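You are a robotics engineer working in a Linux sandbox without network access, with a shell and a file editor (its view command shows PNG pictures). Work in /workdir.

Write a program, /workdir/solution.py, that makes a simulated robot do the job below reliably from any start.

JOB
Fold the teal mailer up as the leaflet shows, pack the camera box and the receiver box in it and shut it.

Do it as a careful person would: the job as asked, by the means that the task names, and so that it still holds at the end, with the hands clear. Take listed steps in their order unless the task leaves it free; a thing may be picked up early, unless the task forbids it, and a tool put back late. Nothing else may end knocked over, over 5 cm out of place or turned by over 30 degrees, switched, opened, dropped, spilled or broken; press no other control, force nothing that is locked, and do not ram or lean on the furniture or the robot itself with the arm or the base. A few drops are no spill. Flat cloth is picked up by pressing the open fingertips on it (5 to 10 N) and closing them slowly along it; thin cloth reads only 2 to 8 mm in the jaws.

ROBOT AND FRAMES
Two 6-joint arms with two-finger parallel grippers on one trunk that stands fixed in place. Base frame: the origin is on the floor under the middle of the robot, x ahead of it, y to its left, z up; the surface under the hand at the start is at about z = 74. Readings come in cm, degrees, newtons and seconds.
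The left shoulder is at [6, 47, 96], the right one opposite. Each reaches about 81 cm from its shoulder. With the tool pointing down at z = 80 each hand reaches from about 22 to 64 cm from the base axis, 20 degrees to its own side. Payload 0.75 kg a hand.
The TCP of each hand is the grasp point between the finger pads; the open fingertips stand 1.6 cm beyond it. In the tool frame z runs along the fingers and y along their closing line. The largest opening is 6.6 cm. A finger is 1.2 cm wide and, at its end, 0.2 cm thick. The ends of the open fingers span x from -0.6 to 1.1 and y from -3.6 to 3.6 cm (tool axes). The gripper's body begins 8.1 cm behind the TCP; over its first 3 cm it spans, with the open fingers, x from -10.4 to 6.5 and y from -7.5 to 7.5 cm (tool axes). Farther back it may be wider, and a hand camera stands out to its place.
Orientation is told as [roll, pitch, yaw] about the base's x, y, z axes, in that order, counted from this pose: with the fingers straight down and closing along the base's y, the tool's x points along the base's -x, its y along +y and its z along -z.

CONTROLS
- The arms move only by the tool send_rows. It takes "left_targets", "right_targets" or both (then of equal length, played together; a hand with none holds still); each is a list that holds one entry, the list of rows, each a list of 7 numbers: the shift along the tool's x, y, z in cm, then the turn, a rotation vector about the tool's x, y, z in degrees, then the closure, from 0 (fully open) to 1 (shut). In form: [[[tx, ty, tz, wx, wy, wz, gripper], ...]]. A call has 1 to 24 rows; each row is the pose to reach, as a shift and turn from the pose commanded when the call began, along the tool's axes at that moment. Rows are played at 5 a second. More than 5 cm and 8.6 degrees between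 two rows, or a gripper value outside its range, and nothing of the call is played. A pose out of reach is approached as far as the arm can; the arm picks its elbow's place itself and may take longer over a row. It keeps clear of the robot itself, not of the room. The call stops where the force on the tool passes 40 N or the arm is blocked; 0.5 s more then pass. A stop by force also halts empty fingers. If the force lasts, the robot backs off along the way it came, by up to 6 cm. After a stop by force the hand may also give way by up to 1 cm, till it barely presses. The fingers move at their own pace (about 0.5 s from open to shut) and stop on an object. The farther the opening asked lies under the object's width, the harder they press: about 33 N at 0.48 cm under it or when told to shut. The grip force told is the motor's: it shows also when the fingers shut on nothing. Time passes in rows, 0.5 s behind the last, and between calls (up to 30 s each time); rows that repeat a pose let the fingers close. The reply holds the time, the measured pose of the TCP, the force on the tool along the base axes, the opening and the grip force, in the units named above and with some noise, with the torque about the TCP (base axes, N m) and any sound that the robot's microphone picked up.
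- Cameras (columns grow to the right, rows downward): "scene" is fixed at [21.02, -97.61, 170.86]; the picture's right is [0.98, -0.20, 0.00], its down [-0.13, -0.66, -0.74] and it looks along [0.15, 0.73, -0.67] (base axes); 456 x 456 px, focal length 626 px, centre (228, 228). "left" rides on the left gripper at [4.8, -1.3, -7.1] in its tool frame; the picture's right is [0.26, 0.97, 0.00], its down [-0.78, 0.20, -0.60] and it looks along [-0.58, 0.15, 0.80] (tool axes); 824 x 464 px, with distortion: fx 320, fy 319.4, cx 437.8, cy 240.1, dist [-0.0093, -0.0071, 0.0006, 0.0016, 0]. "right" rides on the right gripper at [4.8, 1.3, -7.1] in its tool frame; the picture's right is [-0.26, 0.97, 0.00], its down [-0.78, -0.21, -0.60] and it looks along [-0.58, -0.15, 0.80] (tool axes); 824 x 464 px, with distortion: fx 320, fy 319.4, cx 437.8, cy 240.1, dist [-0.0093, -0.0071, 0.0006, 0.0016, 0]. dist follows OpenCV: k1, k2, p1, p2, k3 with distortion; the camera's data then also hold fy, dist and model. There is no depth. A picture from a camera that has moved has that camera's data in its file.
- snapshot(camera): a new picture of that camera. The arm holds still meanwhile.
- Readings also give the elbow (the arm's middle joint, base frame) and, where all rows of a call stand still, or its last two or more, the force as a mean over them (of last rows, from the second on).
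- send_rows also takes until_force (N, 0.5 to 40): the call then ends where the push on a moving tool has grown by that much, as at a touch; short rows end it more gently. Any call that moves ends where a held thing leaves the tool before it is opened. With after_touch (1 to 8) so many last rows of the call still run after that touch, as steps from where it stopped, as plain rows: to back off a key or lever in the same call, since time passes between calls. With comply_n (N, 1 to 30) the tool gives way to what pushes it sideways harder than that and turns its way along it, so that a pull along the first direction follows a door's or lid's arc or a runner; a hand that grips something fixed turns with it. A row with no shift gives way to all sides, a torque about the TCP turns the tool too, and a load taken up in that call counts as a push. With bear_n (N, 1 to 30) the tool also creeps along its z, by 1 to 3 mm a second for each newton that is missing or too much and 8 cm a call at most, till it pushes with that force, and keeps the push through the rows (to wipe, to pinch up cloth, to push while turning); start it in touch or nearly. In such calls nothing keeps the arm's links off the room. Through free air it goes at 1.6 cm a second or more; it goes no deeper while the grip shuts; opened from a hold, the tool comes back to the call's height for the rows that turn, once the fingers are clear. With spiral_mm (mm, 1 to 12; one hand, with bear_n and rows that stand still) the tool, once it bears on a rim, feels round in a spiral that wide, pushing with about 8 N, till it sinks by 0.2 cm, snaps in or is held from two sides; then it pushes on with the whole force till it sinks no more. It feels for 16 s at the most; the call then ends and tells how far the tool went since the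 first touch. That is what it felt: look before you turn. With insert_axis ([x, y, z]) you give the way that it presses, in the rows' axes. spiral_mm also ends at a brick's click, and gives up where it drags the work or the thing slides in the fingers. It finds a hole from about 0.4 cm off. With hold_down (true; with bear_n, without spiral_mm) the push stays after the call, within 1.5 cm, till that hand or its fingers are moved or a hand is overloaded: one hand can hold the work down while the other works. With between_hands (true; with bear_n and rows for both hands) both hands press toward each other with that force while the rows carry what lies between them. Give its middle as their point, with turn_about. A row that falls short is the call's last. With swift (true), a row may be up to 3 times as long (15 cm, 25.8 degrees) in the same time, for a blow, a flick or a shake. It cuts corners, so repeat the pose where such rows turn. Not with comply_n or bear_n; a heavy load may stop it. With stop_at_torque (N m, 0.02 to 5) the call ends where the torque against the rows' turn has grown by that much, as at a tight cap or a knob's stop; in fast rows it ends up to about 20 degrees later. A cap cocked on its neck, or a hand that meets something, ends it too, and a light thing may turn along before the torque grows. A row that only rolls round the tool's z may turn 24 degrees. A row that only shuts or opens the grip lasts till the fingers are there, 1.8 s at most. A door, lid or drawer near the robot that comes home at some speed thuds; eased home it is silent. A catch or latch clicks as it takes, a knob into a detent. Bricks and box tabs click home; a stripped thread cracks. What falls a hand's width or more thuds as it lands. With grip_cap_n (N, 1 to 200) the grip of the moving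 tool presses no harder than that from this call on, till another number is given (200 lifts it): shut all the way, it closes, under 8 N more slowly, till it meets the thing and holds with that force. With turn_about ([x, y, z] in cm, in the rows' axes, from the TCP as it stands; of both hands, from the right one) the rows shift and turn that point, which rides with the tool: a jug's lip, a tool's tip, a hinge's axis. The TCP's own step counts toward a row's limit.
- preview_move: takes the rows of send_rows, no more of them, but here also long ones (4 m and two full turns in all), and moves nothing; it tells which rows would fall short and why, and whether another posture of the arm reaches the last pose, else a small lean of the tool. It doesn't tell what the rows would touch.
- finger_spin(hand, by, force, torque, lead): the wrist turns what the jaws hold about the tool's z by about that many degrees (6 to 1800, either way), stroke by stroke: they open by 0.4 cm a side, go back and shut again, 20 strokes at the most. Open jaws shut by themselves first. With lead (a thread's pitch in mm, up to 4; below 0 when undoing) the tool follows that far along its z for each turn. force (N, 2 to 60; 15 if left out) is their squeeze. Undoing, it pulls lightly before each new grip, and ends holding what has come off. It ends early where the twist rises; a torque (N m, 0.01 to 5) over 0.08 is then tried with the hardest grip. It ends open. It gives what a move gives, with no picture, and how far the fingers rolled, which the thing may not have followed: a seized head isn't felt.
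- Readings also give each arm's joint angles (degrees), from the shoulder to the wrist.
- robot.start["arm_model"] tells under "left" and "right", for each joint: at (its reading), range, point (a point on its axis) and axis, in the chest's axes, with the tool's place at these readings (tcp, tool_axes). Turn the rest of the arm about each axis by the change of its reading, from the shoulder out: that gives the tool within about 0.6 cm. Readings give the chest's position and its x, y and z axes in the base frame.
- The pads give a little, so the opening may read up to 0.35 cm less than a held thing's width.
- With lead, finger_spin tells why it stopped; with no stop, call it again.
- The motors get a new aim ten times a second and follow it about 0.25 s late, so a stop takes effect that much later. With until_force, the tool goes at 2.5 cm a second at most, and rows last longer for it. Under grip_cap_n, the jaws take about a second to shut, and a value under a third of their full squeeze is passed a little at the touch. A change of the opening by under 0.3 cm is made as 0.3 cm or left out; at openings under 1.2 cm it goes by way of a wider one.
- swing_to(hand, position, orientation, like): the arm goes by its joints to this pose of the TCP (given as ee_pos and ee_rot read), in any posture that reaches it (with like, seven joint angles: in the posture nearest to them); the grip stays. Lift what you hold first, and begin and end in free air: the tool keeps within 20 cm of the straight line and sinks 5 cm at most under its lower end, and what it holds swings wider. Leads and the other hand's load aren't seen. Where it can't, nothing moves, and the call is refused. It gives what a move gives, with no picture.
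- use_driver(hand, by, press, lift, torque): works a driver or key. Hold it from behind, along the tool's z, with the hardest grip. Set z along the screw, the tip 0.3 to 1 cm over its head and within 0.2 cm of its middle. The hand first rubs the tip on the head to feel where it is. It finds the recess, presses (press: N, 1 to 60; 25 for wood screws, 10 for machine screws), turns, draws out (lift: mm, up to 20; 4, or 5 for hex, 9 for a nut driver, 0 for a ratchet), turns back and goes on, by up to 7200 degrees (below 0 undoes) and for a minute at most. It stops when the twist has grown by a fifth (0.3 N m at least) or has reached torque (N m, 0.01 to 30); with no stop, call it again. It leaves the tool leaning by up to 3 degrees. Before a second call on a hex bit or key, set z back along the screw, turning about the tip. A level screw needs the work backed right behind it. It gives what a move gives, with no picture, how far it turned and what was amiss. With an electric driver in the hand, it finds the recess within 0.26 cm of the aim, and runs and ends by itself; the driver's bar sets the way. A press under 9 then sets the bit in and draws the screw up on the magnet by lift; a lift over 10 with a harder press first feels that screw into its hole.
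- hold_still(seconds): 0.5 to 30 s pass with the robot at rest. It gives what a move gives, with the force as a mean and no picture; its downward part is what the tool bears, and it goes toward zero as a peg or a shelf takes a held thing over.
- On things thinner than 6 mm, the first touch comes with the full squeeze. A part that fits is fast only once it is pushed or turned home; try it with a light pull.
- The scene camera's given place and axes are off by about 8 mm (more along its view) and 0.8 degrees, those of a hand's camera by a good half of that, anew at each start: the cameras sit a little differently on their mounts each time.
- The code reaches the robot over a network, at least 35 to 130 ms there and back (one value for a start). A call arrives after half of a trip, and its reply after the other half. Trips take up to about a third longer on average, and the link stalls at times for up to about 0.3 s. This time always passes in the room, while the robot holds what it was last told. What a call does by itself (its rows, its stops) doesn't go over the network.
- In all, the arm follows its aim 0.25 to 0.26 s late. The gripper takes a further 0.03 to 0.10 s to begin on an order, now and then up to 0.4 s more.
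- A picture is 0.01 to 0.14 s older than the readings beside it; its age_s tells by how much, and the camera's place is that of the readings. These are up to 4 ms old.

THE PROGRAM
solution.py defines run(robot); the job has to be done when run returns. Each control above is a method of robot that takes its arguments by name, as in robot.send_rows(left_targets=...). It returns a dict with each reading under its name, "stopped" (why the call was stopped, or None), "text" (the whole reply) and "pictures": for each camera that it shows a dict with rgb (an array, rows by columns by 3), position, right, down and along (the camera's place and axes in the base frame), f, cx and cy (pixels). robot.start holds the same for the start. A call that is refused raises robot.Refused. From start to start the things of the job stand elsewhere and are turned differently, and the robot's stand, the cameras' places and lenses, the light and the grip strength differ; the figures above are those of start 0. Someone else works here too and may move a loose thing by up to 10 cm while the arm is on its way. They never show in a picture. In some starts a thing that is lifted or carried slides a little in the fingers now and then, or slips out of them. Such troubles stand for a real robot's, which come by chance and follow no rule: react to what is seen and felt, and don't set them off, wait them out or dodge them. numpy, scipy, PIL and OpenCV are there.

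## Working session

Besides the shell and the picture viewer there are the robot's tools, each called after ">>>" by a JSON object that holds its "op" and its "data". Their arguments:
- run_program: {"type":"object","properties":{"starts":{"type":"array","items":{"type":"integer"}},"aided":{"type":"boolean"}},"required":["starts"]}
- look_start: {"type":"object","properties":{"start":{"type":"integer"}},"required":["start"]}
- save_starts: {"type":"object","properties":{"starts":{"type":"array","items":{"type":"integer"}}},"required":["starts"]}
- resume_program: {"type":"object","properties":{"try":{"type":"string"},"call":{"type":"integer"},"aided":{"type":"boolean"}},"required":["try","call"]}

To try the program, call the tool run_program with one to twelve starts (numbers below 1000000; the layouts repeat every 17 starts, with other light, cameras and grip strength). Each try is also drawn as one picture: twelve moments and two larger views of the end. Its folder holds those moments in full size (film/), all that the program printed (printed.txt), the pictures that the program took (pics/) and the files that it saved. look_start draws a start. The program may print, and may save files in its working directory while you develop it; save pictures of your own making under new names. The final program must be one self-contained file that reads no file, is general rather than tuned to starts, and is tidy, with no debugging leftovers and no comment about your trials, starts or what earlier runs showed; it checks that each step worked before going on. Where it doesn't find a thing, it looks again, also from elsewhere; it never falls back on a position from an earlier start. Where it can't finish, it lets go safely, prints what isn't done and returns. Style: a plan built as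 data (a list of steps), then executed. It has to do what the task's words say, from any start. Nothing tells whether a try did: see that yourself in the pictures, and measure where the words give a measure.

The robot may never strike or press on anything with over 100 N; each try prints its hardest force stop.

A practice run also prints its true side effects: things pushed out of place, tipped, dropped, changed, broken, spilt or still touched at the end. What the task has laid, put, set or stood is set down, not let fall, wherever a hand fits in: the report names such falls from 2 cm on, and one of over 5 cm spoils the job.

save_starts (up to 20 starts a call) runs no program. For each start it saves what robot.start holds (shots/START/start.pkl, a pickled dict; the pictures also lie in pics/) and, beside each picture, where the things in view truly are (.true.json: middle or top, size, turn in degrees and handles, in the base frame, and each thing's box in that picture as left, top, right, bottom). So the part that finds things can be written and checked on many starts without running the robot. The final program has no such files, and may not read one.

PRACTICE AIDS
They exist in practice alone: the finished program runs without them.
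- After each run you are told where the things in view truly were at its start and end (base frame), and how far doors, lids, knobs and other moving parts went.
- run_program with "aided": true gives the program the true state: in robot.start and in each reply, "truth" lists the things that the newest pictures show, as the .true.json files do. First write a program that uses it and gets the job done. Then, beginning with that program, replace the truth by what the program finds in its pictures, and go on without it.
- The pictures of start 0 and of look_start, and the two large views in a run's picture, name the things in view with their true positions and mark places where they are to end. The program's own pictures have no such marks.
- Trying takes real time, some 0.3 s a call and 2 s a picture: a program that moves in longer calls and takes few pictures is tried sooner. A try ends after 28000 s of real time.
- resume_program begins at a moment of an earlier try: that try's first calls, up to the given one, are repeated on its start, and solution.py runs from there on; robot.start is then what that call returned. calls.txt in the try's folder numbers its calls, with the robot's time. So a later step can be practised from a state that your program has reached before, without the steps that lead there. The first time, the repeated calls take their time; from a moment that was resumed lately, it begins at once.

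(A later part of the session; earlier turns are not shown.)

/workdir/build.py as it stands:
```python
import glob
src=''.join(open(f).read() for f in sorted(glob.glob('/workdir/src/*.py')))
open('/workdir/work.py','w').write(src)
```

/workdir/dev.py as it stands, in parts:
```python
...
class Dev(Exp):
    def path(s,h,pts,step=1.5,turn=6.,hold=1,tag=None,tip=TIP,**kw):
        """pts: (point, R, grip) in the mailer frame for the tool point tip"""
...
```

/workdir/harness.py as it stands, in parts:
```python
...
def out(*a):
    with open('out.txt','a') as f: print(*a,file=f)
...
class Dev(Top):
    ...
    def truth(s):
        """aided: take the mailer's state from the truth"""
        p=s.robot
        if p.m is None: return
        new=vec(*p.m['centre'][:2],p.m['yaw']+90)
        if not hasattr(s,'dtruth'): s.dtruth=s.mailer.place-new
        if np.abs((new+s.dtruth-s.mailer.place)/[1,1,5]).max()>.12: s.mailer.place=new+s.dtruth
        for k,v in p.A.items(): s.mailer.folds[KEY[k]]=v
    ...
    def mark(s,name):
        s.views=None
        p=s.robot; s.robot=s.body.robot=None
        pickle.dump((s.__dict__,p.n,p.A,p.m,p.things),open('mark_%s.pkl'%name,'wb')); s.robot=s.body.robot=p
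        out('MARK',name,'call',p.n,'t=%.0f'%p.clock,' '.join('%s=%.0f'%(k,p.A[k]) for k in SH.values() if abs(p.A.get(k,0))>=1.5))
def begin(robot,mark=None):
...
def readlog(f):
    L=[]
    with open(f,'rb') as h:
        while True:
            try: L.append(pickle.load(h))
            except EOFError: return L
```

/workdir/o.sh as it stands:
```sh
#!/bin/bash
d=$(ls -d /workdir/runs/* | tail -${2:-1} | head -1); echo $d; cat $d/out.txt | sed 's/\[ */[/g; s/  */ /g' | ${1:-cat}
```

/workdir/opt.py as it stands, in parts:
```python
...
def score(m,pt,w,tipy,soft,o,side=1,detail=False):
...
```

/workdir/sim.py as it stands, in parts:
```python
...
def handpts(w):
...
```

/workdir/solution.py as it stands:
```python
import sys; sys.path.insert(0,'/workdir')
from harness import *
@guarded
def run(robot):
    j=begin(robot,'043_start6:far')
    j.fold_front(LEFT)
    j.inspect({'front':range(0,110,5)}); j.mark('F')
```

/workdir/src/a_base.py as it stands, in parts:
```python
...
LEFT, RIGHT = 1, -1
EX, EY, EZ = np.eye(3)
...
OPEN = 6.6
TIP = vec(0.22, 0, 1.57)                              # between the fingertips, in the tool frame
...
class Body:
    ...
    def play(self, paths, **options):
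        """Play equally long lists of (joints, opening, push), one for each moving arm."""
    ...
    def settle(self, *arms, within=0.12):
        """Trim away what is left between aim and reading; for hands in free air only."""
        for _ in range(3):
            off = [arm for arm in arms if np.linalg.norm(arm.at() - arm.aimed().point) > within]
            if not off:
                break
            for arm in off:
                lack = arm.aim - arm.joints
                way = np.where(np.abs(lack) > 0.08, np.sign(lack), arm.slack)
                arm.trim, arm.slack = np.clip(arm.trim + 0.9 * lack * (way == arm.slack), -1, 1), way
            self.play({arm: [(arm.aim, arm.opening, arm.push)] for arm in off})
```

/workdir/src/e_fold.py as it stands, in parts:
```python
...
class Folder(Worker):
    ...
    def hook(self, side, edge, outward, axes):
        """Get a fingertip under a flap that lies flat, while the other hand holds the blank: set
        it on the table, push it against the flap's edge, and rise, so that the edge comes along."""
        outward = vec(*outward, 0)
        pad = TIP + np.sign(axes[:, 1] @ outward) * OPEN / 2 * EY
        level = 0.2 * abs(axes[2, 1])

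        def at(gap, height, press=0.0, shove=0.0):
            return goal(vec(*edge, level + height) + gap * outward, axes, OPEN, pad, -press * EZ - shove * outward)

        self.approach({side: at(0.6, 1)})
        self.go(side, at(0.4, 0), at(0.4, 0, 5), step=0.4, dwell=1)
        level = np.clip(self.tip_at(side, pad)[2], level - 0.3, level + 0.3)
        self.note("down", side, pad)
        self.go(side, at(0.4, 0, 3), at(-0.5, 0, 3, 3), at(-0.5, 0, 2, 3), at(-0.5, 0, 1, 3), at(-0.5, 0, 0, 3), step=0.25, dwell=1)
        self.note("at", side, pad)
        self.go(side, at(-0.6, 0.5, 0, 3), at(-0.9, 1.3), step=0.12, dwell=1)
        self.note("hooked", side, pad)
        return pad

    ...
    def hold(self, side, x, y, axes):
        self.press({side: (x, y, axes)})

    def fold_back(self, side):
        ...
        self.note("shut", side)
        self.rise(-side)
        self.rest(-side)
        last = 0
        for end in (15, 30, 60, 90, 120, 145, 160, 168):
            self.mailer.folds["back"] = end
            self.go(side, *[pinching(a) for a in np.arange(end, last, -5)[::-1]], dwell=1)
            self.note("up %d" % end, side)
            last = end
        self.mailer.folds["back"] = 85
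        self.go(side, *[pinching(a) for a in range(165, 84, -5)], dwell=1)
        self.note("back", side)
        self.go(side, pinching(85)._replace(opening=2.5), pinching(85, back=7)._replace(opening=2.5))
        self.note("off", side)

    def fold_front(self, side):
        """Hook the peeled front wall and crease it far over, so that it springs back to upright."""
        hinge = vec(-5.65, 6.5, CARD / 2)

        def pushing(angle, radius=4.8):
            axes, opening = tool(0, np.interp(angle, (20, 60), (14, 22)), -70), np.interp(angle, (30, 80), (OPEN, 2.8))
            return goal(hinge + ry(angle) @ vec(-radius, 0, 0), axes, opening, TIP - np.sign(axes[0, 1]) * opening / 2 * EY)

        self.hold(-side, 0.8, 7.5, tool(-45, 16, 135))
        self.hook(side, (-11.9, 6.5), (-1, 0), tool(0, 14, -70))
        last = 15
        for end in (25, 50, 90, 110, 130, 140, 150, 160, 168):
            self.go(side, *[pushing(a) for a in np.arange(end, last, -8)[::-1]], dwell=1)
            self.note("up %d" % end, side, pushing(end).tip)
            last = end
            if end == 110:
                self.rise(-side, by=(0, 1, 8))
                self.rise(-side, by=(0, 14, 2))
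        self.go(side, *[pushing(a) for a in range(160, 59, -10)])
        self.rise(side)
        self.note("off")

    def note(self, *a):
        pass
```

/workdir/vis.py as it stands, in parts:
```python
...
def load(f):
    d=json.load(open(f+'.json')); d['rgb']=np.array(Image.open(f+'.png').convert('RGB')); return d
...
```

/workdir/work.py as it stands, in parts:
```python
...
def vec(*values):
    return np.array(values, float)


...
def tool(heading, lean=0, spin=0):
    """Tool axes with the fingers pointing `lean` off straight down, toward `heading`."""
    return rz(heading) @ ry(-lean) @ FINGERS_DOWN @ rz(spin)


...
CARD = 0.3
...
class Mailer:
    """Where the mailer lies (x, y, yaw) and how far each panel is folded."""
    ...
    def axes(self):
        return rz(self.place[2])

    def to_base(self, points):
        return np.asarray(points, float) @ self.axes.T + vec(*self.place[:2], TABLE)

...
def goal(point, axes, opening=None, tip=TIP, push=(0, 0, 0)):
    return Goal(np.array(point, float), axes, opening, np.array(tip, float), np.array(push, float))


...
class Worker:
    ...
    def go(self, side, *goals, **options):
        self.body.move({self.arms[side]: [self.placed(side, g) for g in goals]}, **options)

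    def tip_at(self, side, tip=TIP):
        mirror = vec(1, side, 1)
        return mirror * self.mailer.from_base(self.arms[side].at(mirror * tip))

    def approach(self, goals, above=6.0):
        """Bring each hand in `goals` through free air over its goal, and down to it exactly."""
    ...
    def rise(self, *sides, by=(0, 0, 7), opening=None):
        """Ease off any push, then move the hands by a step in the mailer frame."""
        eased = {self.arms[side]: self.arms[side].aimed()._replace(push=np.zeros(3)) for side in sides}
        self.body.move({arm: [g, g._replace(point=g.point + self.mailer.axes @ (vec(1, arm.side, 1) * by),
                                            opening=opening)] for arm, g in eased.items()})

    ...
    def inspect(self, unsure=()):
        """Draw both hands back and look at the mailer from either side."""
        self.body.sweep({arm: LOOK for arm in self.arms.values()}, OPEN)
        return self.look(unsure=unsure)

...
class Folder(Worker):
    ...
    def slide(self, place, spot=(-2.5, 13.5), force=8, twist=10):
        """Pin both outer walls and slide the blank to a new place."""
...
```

```bash
cd /workdir; head -24 runs/044_start6/out.txt | sed 's/\[ */[/g; s/  */ /g' | cut -c1-130; cat runs/045_start6/out.txt | cut -c1-150; python3 - <<'E'
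from harness import *
d=pickle.load(open('runs/043_start6/mark_far.pkl','rb')); print(d[0]['mailer'].place,d[3]['centre'],d[3]['yaw'])
for e in readlog('runs/046_start6/log.pkl')[:10]: print(e['n'],e['m']['centre'],e['m']['yaw'],np.round(e['arms']['left'][5]),np.round(e['arms']['right'][5]))
E
```

```text
58 look [30.8 -0.2 -3.2] d [-0.5 -0.1 -0.2] n 338 0.2s
71 Li lean 20 press 4 drag 0 | [0.42 0.17] [0.06 0.31 0.18] [-10. 16. 21.] [0.1 -0.2 0.9] ANGLE 1 [31.3, -0.1] -93.0
79 Li lean 35 press 4 drag 0 | [0.25 0.26] [0.24 -0.65 0.23] [-4. 5. 4.] [0.3 -1. 1.5] ANGLE 3 [31.3, -0.1] -93.0
86 Li lean 48 press 4 drag 0 | [0.33 0.23] [0.18 0.11 0.27] [-5. 15. 17.] [0.1 -0.9 1.3] ANGLE 2 [31.3, -0.1] -93.0
91 Li lean 48 press 2 drag 0 | [0.35 0.26] [0.34 -0.27 0.28] [-5. 18. 26.] [0.1 -0.9 1.2] ANGLE 2 [31.3, -0.1] -93.0
99 Li lean 35 press 7 drag 0 | [0.42 0.2 ] [0.25 0.37 0.23] [-9. 16. 23.] [0.2 -0.9 1.3] ANGLE 2 [31.3, -0.1] -93.0
107 Li lean 35 press 4 drag 1.3 | [0.58 0.21] [0.07 0.6 0.2 ] [-5. 6. 14.] [0.1 -0.8 1.1] ANGLE 4 [31.6, 1.1] -93.0
117 LBe lean 20 press 4 drag 0 | [0.61 0.17] [0.23 0.4 0.18] [-9. 14. 16.] [0.2 -0.2 0.7] ANGLE 5 [31.3, 0.0] -93.0
124 LBe lean 35 press 4 drag 0 | [0.46 0.22] [0.18 -0.02 0.22] [-4. 7. 9.] [0.3 -0.4 1. ] ANGLE 8 [31.4, 0.0] -94.0
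130 LBe lean 48 press 4 drag 0 | [0.44 0.21] [0.36 0.18 0.26] [-7. 12. 16.] [0.3 -0.4 0.8] ANGLE 4 [31.5, -0.1] -95.0
138 LBe lean 48 press 2 drag 0 | [0.62 0.23] [0.45 -0.04 0.27] [-2. 5. 5.] [0.4 -0.2 0.8] ANGLE 4 [31.6, -0.2] -95.0
146 LBe lean 35 press 7 drag 0 | [0.51 0.2 ] [0.22 0.42 0.2 ] [-8. 14. 18.] [-0.2 -0.8 1.2] ANGLE 1 [31.7, -0.2] -96.0
152 LBe lean 35 press 4 drag 1.3 | [0.49 0.2 ] [0.15 0.53 0.18] [-5. 5. 13.] [0.5 0.4 0.8] ANGLE 6 [32.0, 0.4] -97.0
   NOTE 115 left hand out of reach, approached as far as the arm can : row 3 (row 3: the arm would meet the robot's body; short by 0.6 cm and 0.0 degr
EXC Trouble('a move was cut short: left hand out of reach, approached as far as the arm can') [('run', 6), ('fold_front', 825), ('hook', 743), ('appro
[38.46 -0.04  0.23] [39.0, 0.1, 74.2] -90.0
110 [39.0, 0.1, 74.2] -90.0 [ 4. -4.  1.] [-4. -5.  2.]
111 [39.0, 0.1, 74.2] -90.0 [ 4. -3.  0.] [0. 0. 3.]
112 [39.0, 0.1, 74.2] -90.0 [ 3. -4.  1.] [-4. -6.  2.]
113 [39.0, 0.1, 74.1] -90.0 [ 3. -4.  0.] [-4. -2. 17.]
114 [39.0, 0.1, 74.1] -90.0 [-2.  5.  2.] [-2. -3. 19.]
115 [39.0, 0.1, 74.1] -90.0 [-0. -0.  3.] [-2. -2. 19.]
116 [39.0, 0.1, 74.1] -90.0 [ 0.  1. -4.] [-3. -3. 19.]
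117 [39.0, 0.1, 74.1] -90.0 [-4.  6. 15.] [-2. -2. 18.]
118 [39.4, 0.1, 74.1] -92.0 [-5.  4.  2.] [-0. -1. 17.]
119 [39.4, 0.1, 74.1] -92.0 [ 2. -2. -5.] [-3. -2. 18.]
```

```bash
cd /workdir; cat > t7.py <<'E'
from opt import *
place=(38.5,0,0); hinge=vec(-5.65,0,.15)
def pts(side,p,ax,w,ty):
    m=Mailer(place); M=np.diag([1.,side,1]); R=m.axes@M@ax@M; o=m.to_base(M@p)-R@M@(TIP+vec(0,ty,0)); return handpts(w)[0][::2]@R.T+o
for hy,py in ((3,4),(4,4),(3,6.5),(5,4),(2,6.5)):
    push=[pts(1,vec(-12.4,py,0),tool(0,14,-70),OPEN,3.3*-np.sign(tool(0,14,-70)[0,1]))]
    for a in (50,90,110):
        ax=tool(0,22,-70); w=np.interp(a,(30,80),(OPEN,2.8)); push.append(pts(1,hinge+vec(0,py,0)+ry(a)@vec(-4.8,0,0),ax,w,-np.sign(ax[0,1])*w/2))
    push=np.concatenate(push); r=[]
    m=Mailer(place); m.folds['back']=76
    for x in (1,2.5):
      for o in itertools.product(range(-120,1,15),(10,17,24),range(-180,180,15)):
        s=score(m,vec(x,hy,.3),0,0,['floor'],o,-1)
        if s<.6: continue
        H=pts(-1,vec(x,hy,.3),tool(*o),0,0); d=np.linalg.norm(H[:,None]-push,axis=2).min()
        r.append((round(min(s,d-1),1),x,o,round(s,1),round(d,1)))
    print(hy,py,sorted(r,reverse=True)[:3])
E
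python3 t7.py | sed 's/np.float64//g'
```

```text
3 4 [((0.0), 2.5, (-45, 24, 135), (1.4), (1.0)), ((0.0), 1, (-75, 24, 90), (0.7), (1.0)), ((-0.2), 2.5, (-45, 24, 165), (1.5), (0.8))]
4 4 [((0.7), 1, (-60, 24, -120), (0.9), (1.7)), ((0.5), 1, (-75, 24, 90), (0.7), (1.5)), ((0.2), 1, (-75, 24, 120), (0.6), (1.2))]
3 6.5 [((1.3), 1, (-45, 24, -150), (1.3), (2.5)), ((1.1), 1, (-45, 24, -105), (1.9), (2.1)), ((1.0), 1, (-60, 24, 120), (1.8), (2.0))]
5 4 [((1.0), 1, (-45, 24, -105), (1.9), (2.0)), ((1.0), 1, (-45, 24, -150), (1.6), (2.0)), ((0.9), 1, (-60, 24, 120), (1.8), (1.9))]
2 6.5 [((0.9), 1, (-60, 24, -120), (0.9), (2.1)), ((0.6), 1, (-45, 24, -105), (1.9), (1.6)), ((0.6), 1, (-45, 24, -150), (1.1), (1.6))]
```

```bash
cd /workdir; python3 - <<'E'
s=open('src/e_fold.py').read()
s=s.replace("self.hold(-side, 0.8, 7.5, tool(-45, 16, 135))","self.hold(-side, 1, 3, tool(-45, 22, -105))")
s=s.replace("self.go(side, at(-0.6, 0.5, 0, 3), at(-0.9, 1.3), step=0.12, dwell=1)","self.go(side, at(-0.9, 0.5, 0, 3), at(-1.1, 1.3), step=0.15, dwell=1)")
s=s.replace("""self.rise(-side, by=(0, 1, 8))
                self.rise(-side, by=(0, 14, 2))""","""self.rise(-side, by=(-1, 3, 7))
                self.rise(-side, by=(0, 14, 3))""")
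open('src/e_fold.py','w').write(s)
E
python3 build.py; python3 sim.py
```

```text
['fold_front:825', 'run:6'] {'hands': 3.2} [ 68  30  94 -19  51 147]
['fold_front:825', 'run:6'] {'hands': 1.9} [ 68  37  95 -21  43 150]
['fold_front:825', 'run:6'] {'hands': 1.9} [ 67  38  95 -22  42 151]
['fold_front:825', 'run:6'] {'hands': 1.0} [ 66  38  94 -21  42 149]
['fold_front:825', 'run:6'] {'hands': 0.4} [ 66  37  93 -21  44 148]
['fold_front:828', 'run:6'] {'hands': 0.8} [ 65  36  92 -21  45 148]
['fold_front:828', 'run:6'] {'hands': 0.8} [ 66  34  94 -28  45 154]
['fold_front:828', 'run:6'] {'hands': 1.9} [ 65  34  94 -31  45 153]
['fold_front:828', 'run:6'] {'hands': 1.8} [ 63  35  92 -30  45 151]
['fold_front:832', 'run:6'] {'hands': 2.1} [ 53  30  96  -4  30 118]
['fold_front:833', 'run:6'] {'hands': 3.0} [ 38  12 120   7  25  95]
calls 22 rows 162
```

>>> {"op": "resume_program", "data": {"try": "043_start6", "call": 109, "aided": true}}

```text
start 6: the program ran to its end; ended at 233 s after 29 calls; force stops 0; side effects: none; picture: runs/047_start6/film.png
truly, at the start (base frame, cm): teal mailer middle [33.6, 1.6, 74.1], turned -104.0 degrees; camera box middle [30.4, 32.8, 75.0], turned 107.0 degrees; teal mailer inside top [34.0, 1.5, 74.3], turned -104.0 degrees; receiver box middle [32.2, -37.0, 74.9], turned 0.0 degrees; teal mailer right wall top middle [29.7, -13.9, 74.1], turned to 0.0 degrees (shut 90.0, open 0.0); teal mailer right outer wall middle [30.5, -10.5, 74.1], turned to -0.0 degrees (shut 90.0, open 0.0); teal mailer right inner wall middle [28.8, -17.2, 74.1], turned to 0.0 degrees (shut 90.0, open 0.0); teal mailer right back ear middle [39.2, -11.7, 74.1], turned to 0.0 degrees (shut 90.0, open 0.0); teal mailer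 right front ear middle [22.4, -7.4, 74.1], turned to -0.0 degrees (shut 90.0, open 0.0); teal mailer left outer wall middle [36.7, 13.7, 74.1], turned to -0.0 degrees (shut 90.0, open 0.0); teal mailer left front ear middle [28.0, 14.9, 74.1], turned to -0.0 degrees (shut 90.0, open 0.0); teal mailer left wall top middle [37.5, 17.1, 74.1], turned to 0.0 degrees (shut 90.0, open 0.0); teal mailer right lid wing middle [48.0, -12.9, 74.1], turned to 0.0 degrees (shut 90.0, open 0.0); teal mailer back wall middle [42.1, -0.6, 74.1], turned to -0.0 degrees (shut 90.0, open 0.0); teal mailer left inner wall middle [38.4, 20.4, 74.1], turned to 0.0 degrees (shut 90.0, open 0.0); teal mailer front wall middle [25.1, 3.8, 74.1], turned to 0.0 degrees (shut 90.0, open 0.0)
truly, at the end (base frame, cm): teal mailer middle [39.0, 0.0, 74.2], turned -90.0 degrees; camera box middle [30.4, 32.8, 75.0], turned 107.0 degrees; teal mailer inside top [39.4, 0.0, 74.3], turned -90.0 degrees; receiver box middle [32.2, -37.0, 74.9], turned 0.0 degrees; teal mailer right lid wing middle [48.3, -10.5, 85.4], turned to 0.3 degrees (shut 90.0, open 0.0); teal mailer left lid wing middle [48.1, 10.6, 85.4], turned to 1.4 degrees (shut 90.0, open 0.0); teal mailer tuck flap middle [50.7, 0.1, 93.3], turned to -0.0 degrees (shut 90.0, open 0.0); teal mailer right inner wall middle [39.1, -19.4, 74.2], turned to 0.0 degrees (shut 90.0, open 0.0); teal mailer right front ear middle [30.4, -11.5, 74.2], turned to 0.0 degrees (shut 90.0, open 0.0); teal mailer left inner wall middle [38.9, 19.4, 74.3], turned to 0.9 degrees (shut 90.0, open 0.0); teal mailer left front ear middle [30.3, 11.5, 74.2], turned to 1.1 degrees (shut 90.0, open 0.0); teal mailer right wall top middle [39.1, -16.0, 74.2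], turned to 0.5 degrees (shut 90.0, open 0.0); teal mailer left wall top middle [38.9, 16.0, 74.2], turned to 0.9 degrees (shut 90.0, open 0.0); teal mailer right outer wall middle [39.1, -12.5, 74.2], turned to 0.0 degrees (shut 90.0, open 0.0); teal mailer right back ear middle [45.8, -11.5, 77.0], turned to -3.5 degrees (shut 90.0, open 0.0); teal mailer left outer wall middle [38.9, 12.5, 74.2], turned to 0.1 degrees (shut 90.0, open 0.0)
truly, parts that move: teal mailer right wall top turns from 90 (shut) to 0 (open) degrees: 0 at the start, 0 to 0.5 on the way, 0.5 at the end; teal mailer right outer wall turns from 90 (shut) to 0 (open) degrees: -0 at the start, -0 to 0.1 on the way, 0 at the end; teal mailer right inner wall turns from 90 (shut) to 0 (open) degrees: 0 at the start, 0 to 0 on the way, 0 at the end; teal mailer right back ear turns from 90 (shut) to 0 (open) degrees: 0 at the start, -3.5 to 0 on the way, -3.5 at the end; teal mailer right front ear turns from 90 (shut) to 0 (open) degrees: -0 at the start, -0 to -0 on the way, 0 at the end; teal mailer left outer wall turns from 90 (shut) to 0 (open) degrees: -0 at the start, -0 to 0.1 on the way, 0.1 at the end; teal mailer left front ear turns from 90 (shut) to 0 (open) degrees: -0 at the start, -0 to 1.1 on the way, 1.1 at the end; teal mailer left wall top turns from 90 (shut) to 0 (open) degrees: 0 at the start, 0 to 0.9 on the way, 0.9 at the end
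```

```bash
cd /workdir; ./o.sh
```

```text
/workdir/runs/047_start6
119 down l tip[-12.4 6.4 0.3] e[-0.1 -0.1 0.3] F[-3 7 11] w6.61/0 B=72 Lid=0 M=(39.1,0.1,74.1,0.0,0)
120 at l tip[-10.3 6.8 0.7] e[1.1 0.4 0.4] F[-1 3 2] w6.61/0 
121 hooked l tip[-10.3 6.4 2. ] e[0.5 -0.1 0.5] F[3 -4 -5] w6.61/0 
122 up 25 l tip[-9.8 6.6 2.7] e[0.1 0.1 0.5] F[2 -5 -5] w6.61/0 
123 up 50 l tip[-8.5 6.3 4.3] e[0.2 -0.2 0.4] F[4 -7 -3] w5.11/0 
124 up 90 l tip[-5.5 6.5 5.5] e[0.1 -0. 0.6] F[-3 5 2] w2.80/0 
125 up 110 l tip[-3.8 6.5 5. ] e[0.2 0. 0.4] F[-3 6 3] w2.80/0 
128 up 130 l tip[-2.5 6.5 4.3] e[0.1 -0. 0.5] F[-2 5 2] w2.80/0 M=(39.0,0.0,74.2,0.0,0)
129 up 140 l tip[-1.8 6.2 3.7] e[0.2 -0.3 0.5] F[-1 1 2] w2.80/0 
130 up 150 l tip[-1.4 6.3 3. ] e[0.1 -0.2 0.5] F[-3 4 3] w2.80/0 
131 up 160 l tip[-1.1 6.3 2.2] e[0.1 -0.2 0.5] F[-3 5 3] w2.80/0 
132 up 168 l tip[-0.9 6.3 1.7] e[0.1 -0.2 0.5] F[-3 6 2] w2.80/0 
134 off 
138 look [38.4 -0.1 0.2] d [-0.6 -0.1 0.2] n 394 F=-0/0 B=72/72 Lid=1/0 LBe=-18/-18 0.3s
MARK F call 138 t=0 LBe=-18 RBe=-4 B=72
```

```bash
cd /workdir; python3 - <<'E'
from harness import *
for e in readlog('runs/047_start6/log.pkl')[3:12]:
    a=e['arms']['left']; print(e['n'],'lack',np.round(a[0]-a[4],1),'trim',np.round(a[2],1),np.round(a[5]),np.round(e['arms']['right'][5]))
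E
ls runs/047_start6/film | head -20
```

```text
113 lack [ 0.2 -0.1  0.1 -0.3 -0.5  0.4] trim [0. 0. 0. 0. 0. 0.] [ 3. -4.  1.] [-2. -2. 19.]
114 lack [-0.   0.  -0.1  0.   0.5  0. ] trim [0. 0. 0. 0. 0. 0.] [-2.  6.  1.] [-3. -3. 20.]
115 lack [-0.  -0.3 -0.   0.3 -0.  -0.3] trim [0. 0. 0. 0. 0. 0.] [-0.  0.  3.] [-3. -3. 21.]
116 lack [-0.  -0.3 -0.   0.1  0.2 -0.3] trim [-0.  0. -0.  0. -0.  0.] [ 2. -4. -3.] [-2. -3. 20.]
117 lack [-0.  -0.2 -0.  -0.1 -0.  -0.3] trim [-0.1 -0.3 -0.1  0.1 -0.  -0.3] [ 2. -4. -6.] [-2. -3. 19.]
118 lack [-0.  -0.  -0.  -0.2 -0.2  0.7] trim [-0.1 -0.5 -0.1  0.1 -0.  -0.5] [ 1. -4. -6.] [-2. -2. 20.]
119 lack [-0.1  0.3 -0.1 -0.2  0.   0.5] trim [-0.1 -0.5 -0.1  0.1 -0.  -0.5] [-3.  7. 11.] [-2. -2. 19.]
120 lack [ 1.4  0.2  0.2  0.1 -0.   0.8] trim [-0.1 -0.5 -0.1  0.1 -0.  -0.5] [-1.  3.  2.] [-2. -3. 20.]
121 lack [ 0.5  0.4  0.3 -0.   0.1  0.5] trim [-0.1 -0.5 -0.1  0.1 -0.  -0.5] [ 3. -4. -5.] [-2. -2. 21.]
00_184s.png
01_184s.png
02_196s.png
03_196s.png
04_207s.png
05_207s.png
06_219s.png
07_219s.png
08_232s.png
09_232s.png
10_233s.png
11_233s.png
```

```bash
cd /workdir; sed -i 's/for hy,py in .*/for hy,py in ((4,7.5),(5,7.5),(6,7.5)):/; s/vec(-12.4,py,0)/vec(-11,py,1)/; s/(10,17,24)/(10,16,22)/' t7.py; python3 t7.py | sed 's/np.float64//g'
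```

```text
4 7.5 [((1.5), 1, (-45, 22, -105), (1.6), (2.5)), ((1.5), 1, (-60, 22, 135), (1.6), (2.5)), ((1.4), 1, (-30, 22, -105), (2.0), (2.4))]
5 7.5 [((2.0), 1, (-30, 22, -105), (2.0), (3.1)), ((1.9), 1, (-15, 22, -45), (1.9), (3.0)), ((1.9), 1, (-30, 22, 15), (2.5), (2.9))]
6 7.5 [((2.7), 1, (-30, 22, -165), (2.7), (3.7)), ((2.6), 1, (-45, 22, 120), (2.6), (3.6)), ((2.5), 1, (-30, 22, 15), (2.5), (3.5))]
```

```bash
cd /workdir; python3 - <<'E'
s=open('src/e_fold.py').read()
s=s.replace("self.hold(-side, 1, 3, tool(-45, 22, -105))","self.hold(-side, 1, 5, tool(-30, 21, -105))")
s=s.replace("(-11.9, 6.5)","(-11.9, 7.3)").replace("vec(-5.65, 6.5, CARD / 2)","vec(-5.65, 7.3, CARD / 2)")
a=s.index("        self.approach({side: at(0.6, 1)})"); b=s.index("        self.note(\"hooked\"")
s=s[:a]+'''        self.approach({side: at(0.5, 1)})
        self.go(side, at(0.5, 0), at(0.5, 0, 9), step=0.4, dwell=1)
        level = np.clip(self.tip_at(side, pad)[2], level - 0.5, level + 0.5)
        self.note("down", side, pad)
        self.go(side, at(-0.3, 0, 8, 2), *[at(-0.4, 0, press, 2) for press in (7, 6, 5, 4)], step=0.25, dwell=1)
        self.note("at", side, pad)
        self.go(side, *[at(-0.4, 0, press, 2) for press in (3, 2, 1, 0)], at(-0.8, 0.5, 0, 2), at(-1.1, 1.3), step=0.15, dwell=1)
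'''+s[b:]
s=s.replace('''            last = end
            if end == 110:''','''            last = end
            assert end != 50 or self.robot.m is None or self.robot.A.get('F', 50) > 20
            if end == 110:''')
open('src/e_fold.py','w').write(s)
E
python3 build.py; python3 sim.py
```

```text
['fold_front:825', 'run:6'] {'hands': 2.9} [ 67  36  97 -21  42 150]
['fold_front:825', 'run:6'] {'hands': 2.7} [ 67  37  97 -22  41 151]
['fold_front:825', 'run:6'] {'hands': 2.7} [ 66  37  96 -22  41 150]
['fold_front:825', 'run:6'] {'hands': 2.4} [ 65  36  95 -21  43 148]
['fold_front:828', 'run:6'] {'hands': 2.1} [ 65  35  94 -22  44 148]
['fold_front:828', 'run:6'] {'hands': 2.1} [ 66  33  96 -29  44 154]
['fold_front:828', 'run:6'] {'hands': 3.3} [ 64  33  96 -31  44 153]
['fold_front:828', 'run:6'] {'hands': 2.8} [ 62  34  94 -31  44 151]
['fold_front:833', 'run:6'] {'hands': 2.2} [ 54  29  98 -13  33 141]
['fold_front:834', 'run:6'] {'hands': 3.8} [ 39  10 122  -6  26 121]
calls 22 rows 170
```

>>> {"op": "resume_program", "data": {"try": "043_start6", "call": 109, "aided": true}}

```text
start 6: the program ran to its end; ended at 211 s after 14 calls; force stops 0; side effects: parcel is still touched; picture: runs/048_start6/film.png
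truly, at the start (base frame, cm): teal mailer middle [33.6, 1.6, 74.1], turned -104.0 degrees; camera box middle [30.4, 32.8, 75.0], turned 107.0 degrees; teal mailer inside top [34.0, 1.5, 74.3], turned -104.0 degrees; receiver box middle [32.2, -37.0, 74.9], turned 0.0 degrees; teal mailer right wall top middle [29.7, -13.9, 74.1], turned to 0.0 degrees (shut 90.0, open 0.0); teal mailer right outer wall middle [30.5, -10.5, 74.1], turned to -0.0 degrees (shut 90.0, open 0.0); teal mailer right inner wall middle [28.8, -17.2, 74.1], turned to 0.0 degrees (shut 90.0, open 0.0); teal mailer right back ear middle [39.2, -11.7, 74.1], turned to 0.0 degrees (shut 90.0, open 0.0); teal mailer right front ear middle [22.4, -7.4, 74.1], turned to -0.0 degrees (shut 90.0, open 0.0); teal mailer left outer wall middle [36.7, 13.7, 74.1], turned to -0.0 degrees (shut 90.0, open 0.0); teal mailer left front ear middle [28.0, 14.9, 74.1], turned to -0.0 degrees (shut 90.0, open 0.0); teal mailer left wall top middle [37.5, 17.1, 74.1], turned to 0.0 degrees (shut 90.0, open 0.0); teal mailer right lid wing middle [48.0, -12.9, 74.1], turned to 0.0 degrees (shut 90.0, open 0.0); teal mailer back wall middle [42.1, -0.6, 74.1], turned to -0.0 degrees (shut 90.0, open 0.0); teal mailer left inner wall middle [38.4, 20.4, 74.1], turned to 0.0 degrees (shut 90.0, open 0.0); teal mailer front wall middle [25.1, 3.8, 74.1], turned to 0.0 degrees (shut 90.0, open 0.0)
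truly, at the end (base frame, cm): teal mailer middle [39.4, 0.2, 74.1], turned -91.0 degrees; camera box middle [30.4, 32.8, 75.0], turned 107.0 degrees; teal mailer inside top [39.8, 0.2, 74.3], turned -91.0 degrees; receiver box middle [32.2, -37.0, 74.9], turned 0.0 degrees; teal mailer right outer wall middle [39.1, -12.3, 74.1], turned to 0.0 degrees (shut 90.0, open 0.0); teal mailer left front ear middle [31.0, 11.9, 74.2], turned to 1.1 degrees (shut 90.0, open 0.0); teal mailer back wall middle [46.0, 0.1, 77.2], turned to 72.0 degrees (shut 90.0, open 0.0); teal mailer right back ear middle [45.9, -11.4, 77.0], turned to -3.5 degrees (shut 90.0, open 0.0); teal mailer front wall middle [30.6, 0.4, 74.2], turned to 0.0 degrees (shut 90.0, open 0.0); teal mailer right wall top middle [39.1, -15.8, 74.2], turned to 0.5 degrees (shut 90.0, open 0.0); teal mailer right front ear middle [30.5, -11.1, 74.2], turned to 0.1 degrees (shut 90.0, open 0.0); teal mailer left outer wall middle [39.6, 12.7, 74.2], turned to 0.2 degrees (shut 90.0, open 0.0); teal mailer left wall top middle [39.7, 16.2, 74.2], turned to 0.7 degrees (shut 90.0, open 0.0); teal mailer lid middle [48.6, 0.0, 85.4], turned to 0.4 degrees (shut 90.0, open 0.0); teal mailer right lid wing middle [48.4, -10.5, 85.4], turned to 0.3 degrees (shut 90.0, open 0.0); teal mailer right inner wall middle [39.0, -19.2, 74.2], turned to 0.0 degrees (shut 90.0, open 0.0)
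truly, parts that move: teal mailer right wall top turns from 90 (shut) to 0 (open) degrees: 0 at the start, 0 to 0.5 on the way, 0.5 at the end; teal mailer right outer wall turns from 90 (shut) to 0 (open) degrees: -0 at the start, -0 to 0.1 on the way, 0 at the end; teal mailer right inner wall turns from 90 (shut) to 0 (open) degrees: 0 at the start, 0 to 0 on the way, 0 at the end; teal mailer right back ear turns from 90 (shut) to 0 (open) degrees: 0 at the start, -3.5 to 0 on the way, -3.5 at the end; teal mailer right front ear turns from 90 (shut) to 0 (open) degrees: -0 at the start, -0 to 0.1 on the way, 0.1 at the end; teal mailer left outer wall turns from 90 (shut) to 0 (open) degrees: -0 at the start, -0 to 0.2 on the way, 0.2 at the end; teal mailer left front ear turns from 90 (shut) to 0 (open) degrees: -0 at the start, -0 to 1.1 on the way, 1.1 at the end; teal mailer left wall top turns from 90 (shut) to 0 (open) degrees: 0 at the start, 0 to 0.9 on the way, 0.7 at the end
```

```bash
cd /workdir; ./o.sh
```

```text
/workdir/runs/048_start6
119 down l tip[-12.6 7.3 0.3] e[-0.2 0. 0.2] F[-2 4 17] w6.54/0 B=72 LBe=-17 Lid=0 M=(39.1,0.2,74.1,0.0,0)
120 at l tip[-11.7 7.6 0.3] e[-0.2 0.3 -0. ] F[-4 4 2] w6.61/0 M=(39.3,0.2,74.1,-1.0,0)
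121 hooked l tip[-10.4 7.4 1.9] e[0.4 0.1 0.3] F[2 -2 -5] w6.61/0 M=(39.4,0.2,74.1,-1.0,0)
122 up 25 l tip[-10.1 7.6 2.5] e[-0.1 0.3 0.3] F[0 -2 -5] w6.61/0 
123 up 50 l tip[-8.5 7.3 4.1] e[0.3 0. 0.3] F[2 -4 -4] w5.11/0 
EXC AssertionError() [('run', 6), ('fold_front', 831)]
```

```bash
cd /workdir; python3 - <<'E'
from harness import *
for e in readlog('runs/048_start6/log.pkl')[4:14]:
    a=e['arms']['left']; print(e['n'],'lack',np.round(a[0]-a[4],1)[:5],'slack',np.round(a[1],1)[:3],'trim',np.round(a[2],1)[:5],np.round(a[5]),e['A'].get('F'),e['A'].get('LFe'))
E
```

```text
114 lack [ 0.  -0.1  0.1 -0.2  0. ] slack [ 1.  1. -1.] trim [0. 0. 0. 0. 0.] [-1.  3.  2.] 0.3 1.1
115 lack [-0.1 -0.3  0.1 -0.1 -0.1] slack [1. 1. 1.] trim [0. 0. 0. 0. 0.] [ 1. -2.  2.] 0.3 1.1
116 lack [-0.1 -0.3 -0.1  0.1  0.2] slack [ 1. -1.  1.] trim [-0.1  0.   0.1 -0.1 -0.1] [ 2. -5. -4.] 0.3 1.1
117 lack [-0.1 -0.3  0.1  0.3 -0.1] slack [ 1. -1. -1.] trim [-0.1 -0.3  0.1 -0.  -0.1] [ 1. -2. -5.] 0.3 1.1
118 lack [-0.1  0.   0.1 -0.1 -0.1] slack [ 1. -1.  1.] trim [-0.2 -0.5  0.1 -0.  -0.1] [ 3. -8. -4.] 0.3 1.1
119 lack [-0.1  0.4 -0.2 -0.4  0. ] slack [1. 1. 1.] trim [-0.2 -0.5  0.1 -0.  -0.1] [-2.  4. 17.] 0.3 1.1
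120 lack [ 0.2  0.1 -0.2 -0.9 -0.5] slack [-1.  1. -1.] trim [-0.2 -0.5  0.1 -0.  -0.1] [-4.  4.  2.] 0.1 1.1
121 lack [ 0.6  0.3 -0.2 -0.   0.3] slack [-1. -1. -1.] trim [-0.2 -0.5  0.1 -0.  -0.1] [ 2. -2. -5.] 0.0 1.1
122 lack [ 0.2  0.7 -0.6 -0.2 -0.1] slack [ 0.1 -1.  -0.2] trim [-0.2 -0.5  0.1 -0.  -0.1] [ 0. -2. -5.] 0.0 1.1
123 lack [ 0.3  0.3  0.2 -0.3 -0. ] slack [ 1. -1.  1.] trim [-0.2 -0.5  0.1 -0.  -0.1] [ 2. -4. -4.] 0.0 1.1
```

```bash
cd /workdir; python3 - <<'E'
s=open('src/a_base.py').read()
s=s.replace("""            self.play({arm: [(arm.aim, arm.opening, arm.push)] for arm in off})""","""            self.play({arm: [(arm.aim, arm.opening, arm.push)] for arm in off})
        for arm in arms:
            arm.trim = np.zeros(6)""")
open('src/a_base.py','w').write(s)
E
python3 build.py
cat > solution.py <<'E'
import sys; sys.path.insert(0,'/workdir')
from harness import *
@guarded
def run(robot):
    j=begin(robot,'043_start6:far'); p=j.robot
    j.slide((41,0,0),twist=70); j.inspect(); j.mark('far')
    j.hold(RIGHT,1,5,tool(-30,21,-105))
    for lean in (14,30):
        j.truth(); axes=tool(0,lean,-75); outward=-EX; pad=TIP+np.sign(axes[:,1]@outward)*OPEN/2*EY; level=.2*abs(axes[2,1])
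        def at(gap,height,press=0.,shove=0.): return goal(vec(-11.9-gap,7.3,level+height),axes,OPEN,pad,-press*EZ-shove*outward)
        def say(t): 
            if p.m: out(t,np.round(j.tip_at(LEFT,pad),2),p.A.get('F'),p.m['centre'][0],p.m['yaw'])
        j.approach({LEFT:at(.5,1)},above=3); j.go(LEFT,at(.5,0),at(.5,0,8),step=.4,dwell=1); level=j.tip_at(LEFT,pad)[2]; say('down')
        for a in ((-.4,0,6,2),(-.4,0,4,2),(-.4,0,2,2),(-.4,0,0,2),(-.5,.15,0,2),(-.6,.3,0,2),(-.7,.5,0,2),(-.9,.8,0,2),(-1.1,1.3)):
            j.go(LEFT,at(*a),step=.15,dwell=1); say(str(a))
        j.go(LEFT,at(1,1.5),at(1,4))
E
python3 sim.py
```

```text
['approach:669', 'run:13'] {'hands': 3.6} [ 64  37  95 -21  43 151]
['run:13'] {'hands': 3.4} [ 64  38  95 -21  41 152]
['run:15'] {'hands': 3.3} [ 63  39  93 -21  42 150]
['run:15'] {'hands': 3.3} [ 63  39  93 -21  42 150]
['run:15'] {'hands': 3.3} [ 63  39  93 -21  42 150]
['run:15'] {'hands': 3.3} [ 63  39  93 -21  42 150]
['run:15'] {'hands': 3.2} [ 63  38  93 -21  42 150]
['run:15'] {'hands': 3.1} [ 63  38  93 -21  42 150]
['run:15'] {'hands': 3.1} [ 62  38  93 -21  42 150]
['run:15'] {'hands': 3.0} [ 62  38  93 -20  43 149]
['run:15'] {'hands': 2.9} [ 62  37  92 -20  44 149]
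['run:16'] {'hands': 3.4} [ 64  33  95 -20  46 150]
['approach:667', 'run:13'] {'l lim5': -0.4} [ 71  31 101 -45  44 175]
['approach:669', 'run:13'] {'l lim5': -4.6} [ 71  35 101 -48  41 180]
['run:13'] {'l lim5': -5.0, 'l jump': 359.5} [  71   37  101  -49   40 -179]
['run:15'] {'l lim5': -5.1, 'l jump': 359.8, 'hands': 4.0} [ 70  37 100 -49  40 180]
['run:15'] {'l lim5': -4.7, 'hands': 4.0} [ 70  37 100 -49  40 180]
['run:15'] {'l lim5': -4.7, 'hands': 4.0} [ 70  37 100 -49  40 180]
['run:15'] {'l lim5': -4.7, 'hands': 4.0} [ 70  37 100 -49  40 180]
['run:15'] {'l lim5': -4.5, 'hands': 4.0} [ 70  37 100 -48  40 179]
['run:15'] {'l lim5': -4.1, 'hands': 3.9} [ 70  37 100 -48  40 179]
['run:15'] {'l lim5': -3.7, 'hands': 3.9} [ 69  37 100 -48  40 179]
['run:15'] {'l lim5': -3.3, 'hands': 3.9} [ 69  36 100 -48  40 178]
['run:15'] {'l lim5': -2.6, 'hands': 3.9} [ 69  36 100 -47  41 177]
['run:16'] {'l lim5': -4.6} [ 72  31 101 -45  44 176]
calls 35 rows 183
```

```bash
cd /workdir; sed -i 's/axes=tool(0,lean,-75)/axes=tool(0,lean,-75) if lean<20 else tool(-15,lean,-75)/' solution.py; python3 sim.py | tail -4 | head -3
```

```text
['run:15'] {'l lim5': 5.9, 'hands': 3.6} [ 68  34 105 -52  31 168]
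['run:15'] {'hands': 3.5} [ 68  33 105 -51  31 167]
['run:16'] {'l lim5': 4.6} [ 70  29 106 -48  34 166]
```

>>> {"op": "resume_program", "data": {"try": "043_start6", "call": 109, "aided": true}}

```text
start 6: the program ran to its end; ended at 249 s after 47 calls; force stops 0; side effects: parcel is still touched; picture: runs/049_start6/film.png
truly, at the start (base frame, cm): teal mailer middle [33.6, 1.6, 74.1], turned -104.0 degrees; camera box middle [30.4, 32.8, 75.0], turned 107.0 degrees; teal mailer inside top [34.0, 1.5, 74.3], turned -104.0 degrees; receiver box middle [32.2, -37.0, 74.9], turned 0.0 degrees; teal mailer right wall top middle [29.7, -13.9, 74.1], turned to 0.0 degrees (shut 90.0, open 0.0); teal mailer right outer wall middle [30.5, -10.5, 74.1], turned to -0.0 degrees (shut 90.0, open 0.0); teal mailer right inner wall middle [28.8, -17.2, 74.1], turned to 0.0 degrees (shut 90.0, open 0.0); teal mailer right back ear middle [39.2, -11.7, 74.1], turned to 0.0 degrees (shut 90.0, open 0.0); teal mailer right front ear middle [22.4, -7.4, 74.1], turned to -0.0 degrees (shut 90.0, open 0.0); teal mailer left outer wall middle [36.7, 13.7, 74.1], turned to -0.0 degrees (shut 90.0, open 0.0); teal mailer left front ear middle [28.0, 14.9, 74.1], turned to -0.0 degrees (shut 90.0, open 0.0); teal mailer left wall top middle [37.5, 17.1, 74.1], turned to 0.0 degrees (shut 90.0, open 0.0); teal mailer right lid wing middle [48.0, -12.9, 74.1], turned to 0.0 degrees (shut 90.0, open 0.0); teal mailer back wall middle [42.1, -0.6, 74.1], turned to -0.0 degrees (shut 90.0, open 0.0); teal mailer left inner wall middle [38.4, 20.4, 74.1], turned to 0.0 degrees (shut 90.0, open 0.0); teal mailer front wall middle [25.1, 3.8, 74.1], turned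 to 0.0 degrees (shut 90.0, open 0.0)
truly, at the end (base frame, cm): teal mailer middle [41.9, 0.0, 74.1], turned -93.0 degrees; camera box middle [30.4, 32.8, 75.0], turned 107.0 degrees; teal mailer inside top [42.3, 0.0, 74.3], turned -93.0 degrees; receiver box middle [32.2, -37.0, 74.9], turned 0.0 degrees; teal mailer right outer wall middle [41.3, -12.5, 74.1], turned to 0.0 degrees (shut 90.0, open 0.0); teal mailer back wall middle [48.5, -0.4, 77.2], turned to 72.3 degrees (shut 90.0, open 0.0); teal mailer right back ear middle [48.0, -11.8, 77.0], turned to -3.5 degrees (shut 90.0, open 0.0); teal mailer left front ear middle [33.8, 11.9, 74.2], turned to 1.0 degrees (shut 90.0, open 0.0); teal mailer front wall middle [33.1, 0.4, 74.2], turned to 0.1 degrees (shut 90.0, open 0.0); teal mailer right wall top middle [41.1, -16.0, 74.2], turned to 0.5 degrees (shut 90.0, open 0.0); teal mailer right front ear middle [32.7, -11.1, 74.2], turned to 0.0 degrees (shut 90.0, open 0.0); teal mailer lid middle [51.1, -0.5, 85.4], turned to 0.3 degrees (shut 90.0, open 0.0); teal mailer right lid wing middle [50.6, -11.0, 85.4], turned to 0.3 degrees (shut 90.0, open 0.0); teal mailer right inner wall middle [40.9, -19.4, 74.2], turned to 0.0 degrees (shut 90.0, open 0.0); teal mailer left outer wall middle [42.5, 12.5, 74.2], turned to 0.1 degrees (shut 90.0, open 0.0); teal mailer left wall top middle [42.7, 15.9, 74.2], turned to 0.6 degrees (shut 90.0, open 0.0)
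truly, parts that move: teal mailer right wall top turns from 90 (shut) to 0 (open) degrees: 0 at the start, 0 to 0.5 on the way, 0.5 at the end; teal mailer right outer wall turns from 90 (shut) to 0 (open) degrees: -0 at the start, -0.1 to -0 on the way, 0 at the end; teal mailer right inner wall turns from 90 (shut) to 0 (open) degrees: 0 at the start, 0 to 0 on the way, 0 at the end; teal mailer right back ear turns from 90 (shut) to 0 (open) degrees: 0 at the start, -3.5 to 0 on the way, -3.5 at the end; teal mailer right front ear turns from 90 (shut) to 0 (open) degrees: -0 at the start, -0 to -0 on the way, 0 at the end; teal mailer left outer wall turns from 90 (shut) to 0 (open) degrees: -0 at the start, -0.1 to 0.2 on the way, 0.1 at the end; teal mailer left front ear turns from 90 (shut) to 0 (open) degrees: -0 at the start, -0 to 1.1 on the way, 1 at the end; teal mailer left wall top turns from 90 (shut) to 0 (open) degrees: 0 at the start, 0 to 0.9 on the way, 0.6 at the end
```

```bash
cd /workdir; ./o.sh
```

```text
/workdir/runs/049_start6
115 slid l tip[-2.7 13.3 0.4] e[-0.2 -0.2 0.1] F[-10 4 14] w0.00/22 LBe=-17 M=(41.3,0.0,74.1,0.0,0)
115 slid r tip[-2.7 13.7 0.2] e[-0.2 0.2 -0.1] F[-10 3 12] w0.00/21 
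120 look [40.8 -0.1 0.2] d [-0.5 -0.1 0.2] n 412 B=72/77 Lid=1/1 LBe=-17/-17 0.2s
MARK far call 120 t=0 LBe=-17 RBe=-4 B=77
down [-12.41 7.33 0.24] 0.3 41.4 -90.0
(-0.4, 0, 6, 2) [-12.38 7.31 0.26] 0.3 41.4 -90.0
(-0.4, 0, 4, 2) [-12.38 7.31 0.26] 0.3 41.4 -90.0
(-0.4, 0, 2, 2) [-12.22 7.31 0.25] 0.3 41.4 -90.0
(-0.4, 0, 0, 2) [-12.01 7.16 0.27] 0.2 41.4 -90.0
(-0.5, 0.15, 0, 2) [-11.86 7.13 0.28] 0.0 41.5 -90.0
(-0.6, 0.3, 0, 2) [-11.71 7.23 0.34] 0.3 41.5 -91.0
(-0.7, 0.5, 0, 2) [-10.67 7.73 0.67] 0.5 41.6 -91.0
(-0.9, 0.8, 0, 2) [-10.48 7.66 0.95] 0.5 41.6 -91.0
(-1.1, 1.3) [-10.58 7.37 1.52] 0.5 41.6 -91.0
down [-12.45 7.34 0.34] 0.5 41.6 -91.0
(-0.4, 0, 6, 2) [-12.43 7.33 0.35] 0.5 41.6 -91.0
(-0.4, 0, 4, 2) [-12.3 7.3 0.35] 0.5 41.6 -91.0
(-0.4, 0, 2, 2) [-11.89 6.93 0.36] 0.4 41.7 -92.0
(-0.4, 0, 0, 2) [-11.74 6.78 0.37] 0.4 41.8 -93.0
(-0.5, 0.15, 0, 2) [-11.66 7.1 0.37] 0.4 41.9 -93.0
(-0.6, 0.3, 0, 2) [-10.62 7.65 0.77] 0.1 41.9 -93.0
(-0.7, 0.5, 0, 2) [-10.63 7.6 0.9 ] 0.1 41.9 -93.0
(-0.9, 0.8, 0, 2) [-10.5 7.7 1.13] 0.1 41.9 -93.0
(-1.1, 1.3) [-10.74 7.59 1.58] 0.1 41.9 -93.0
```

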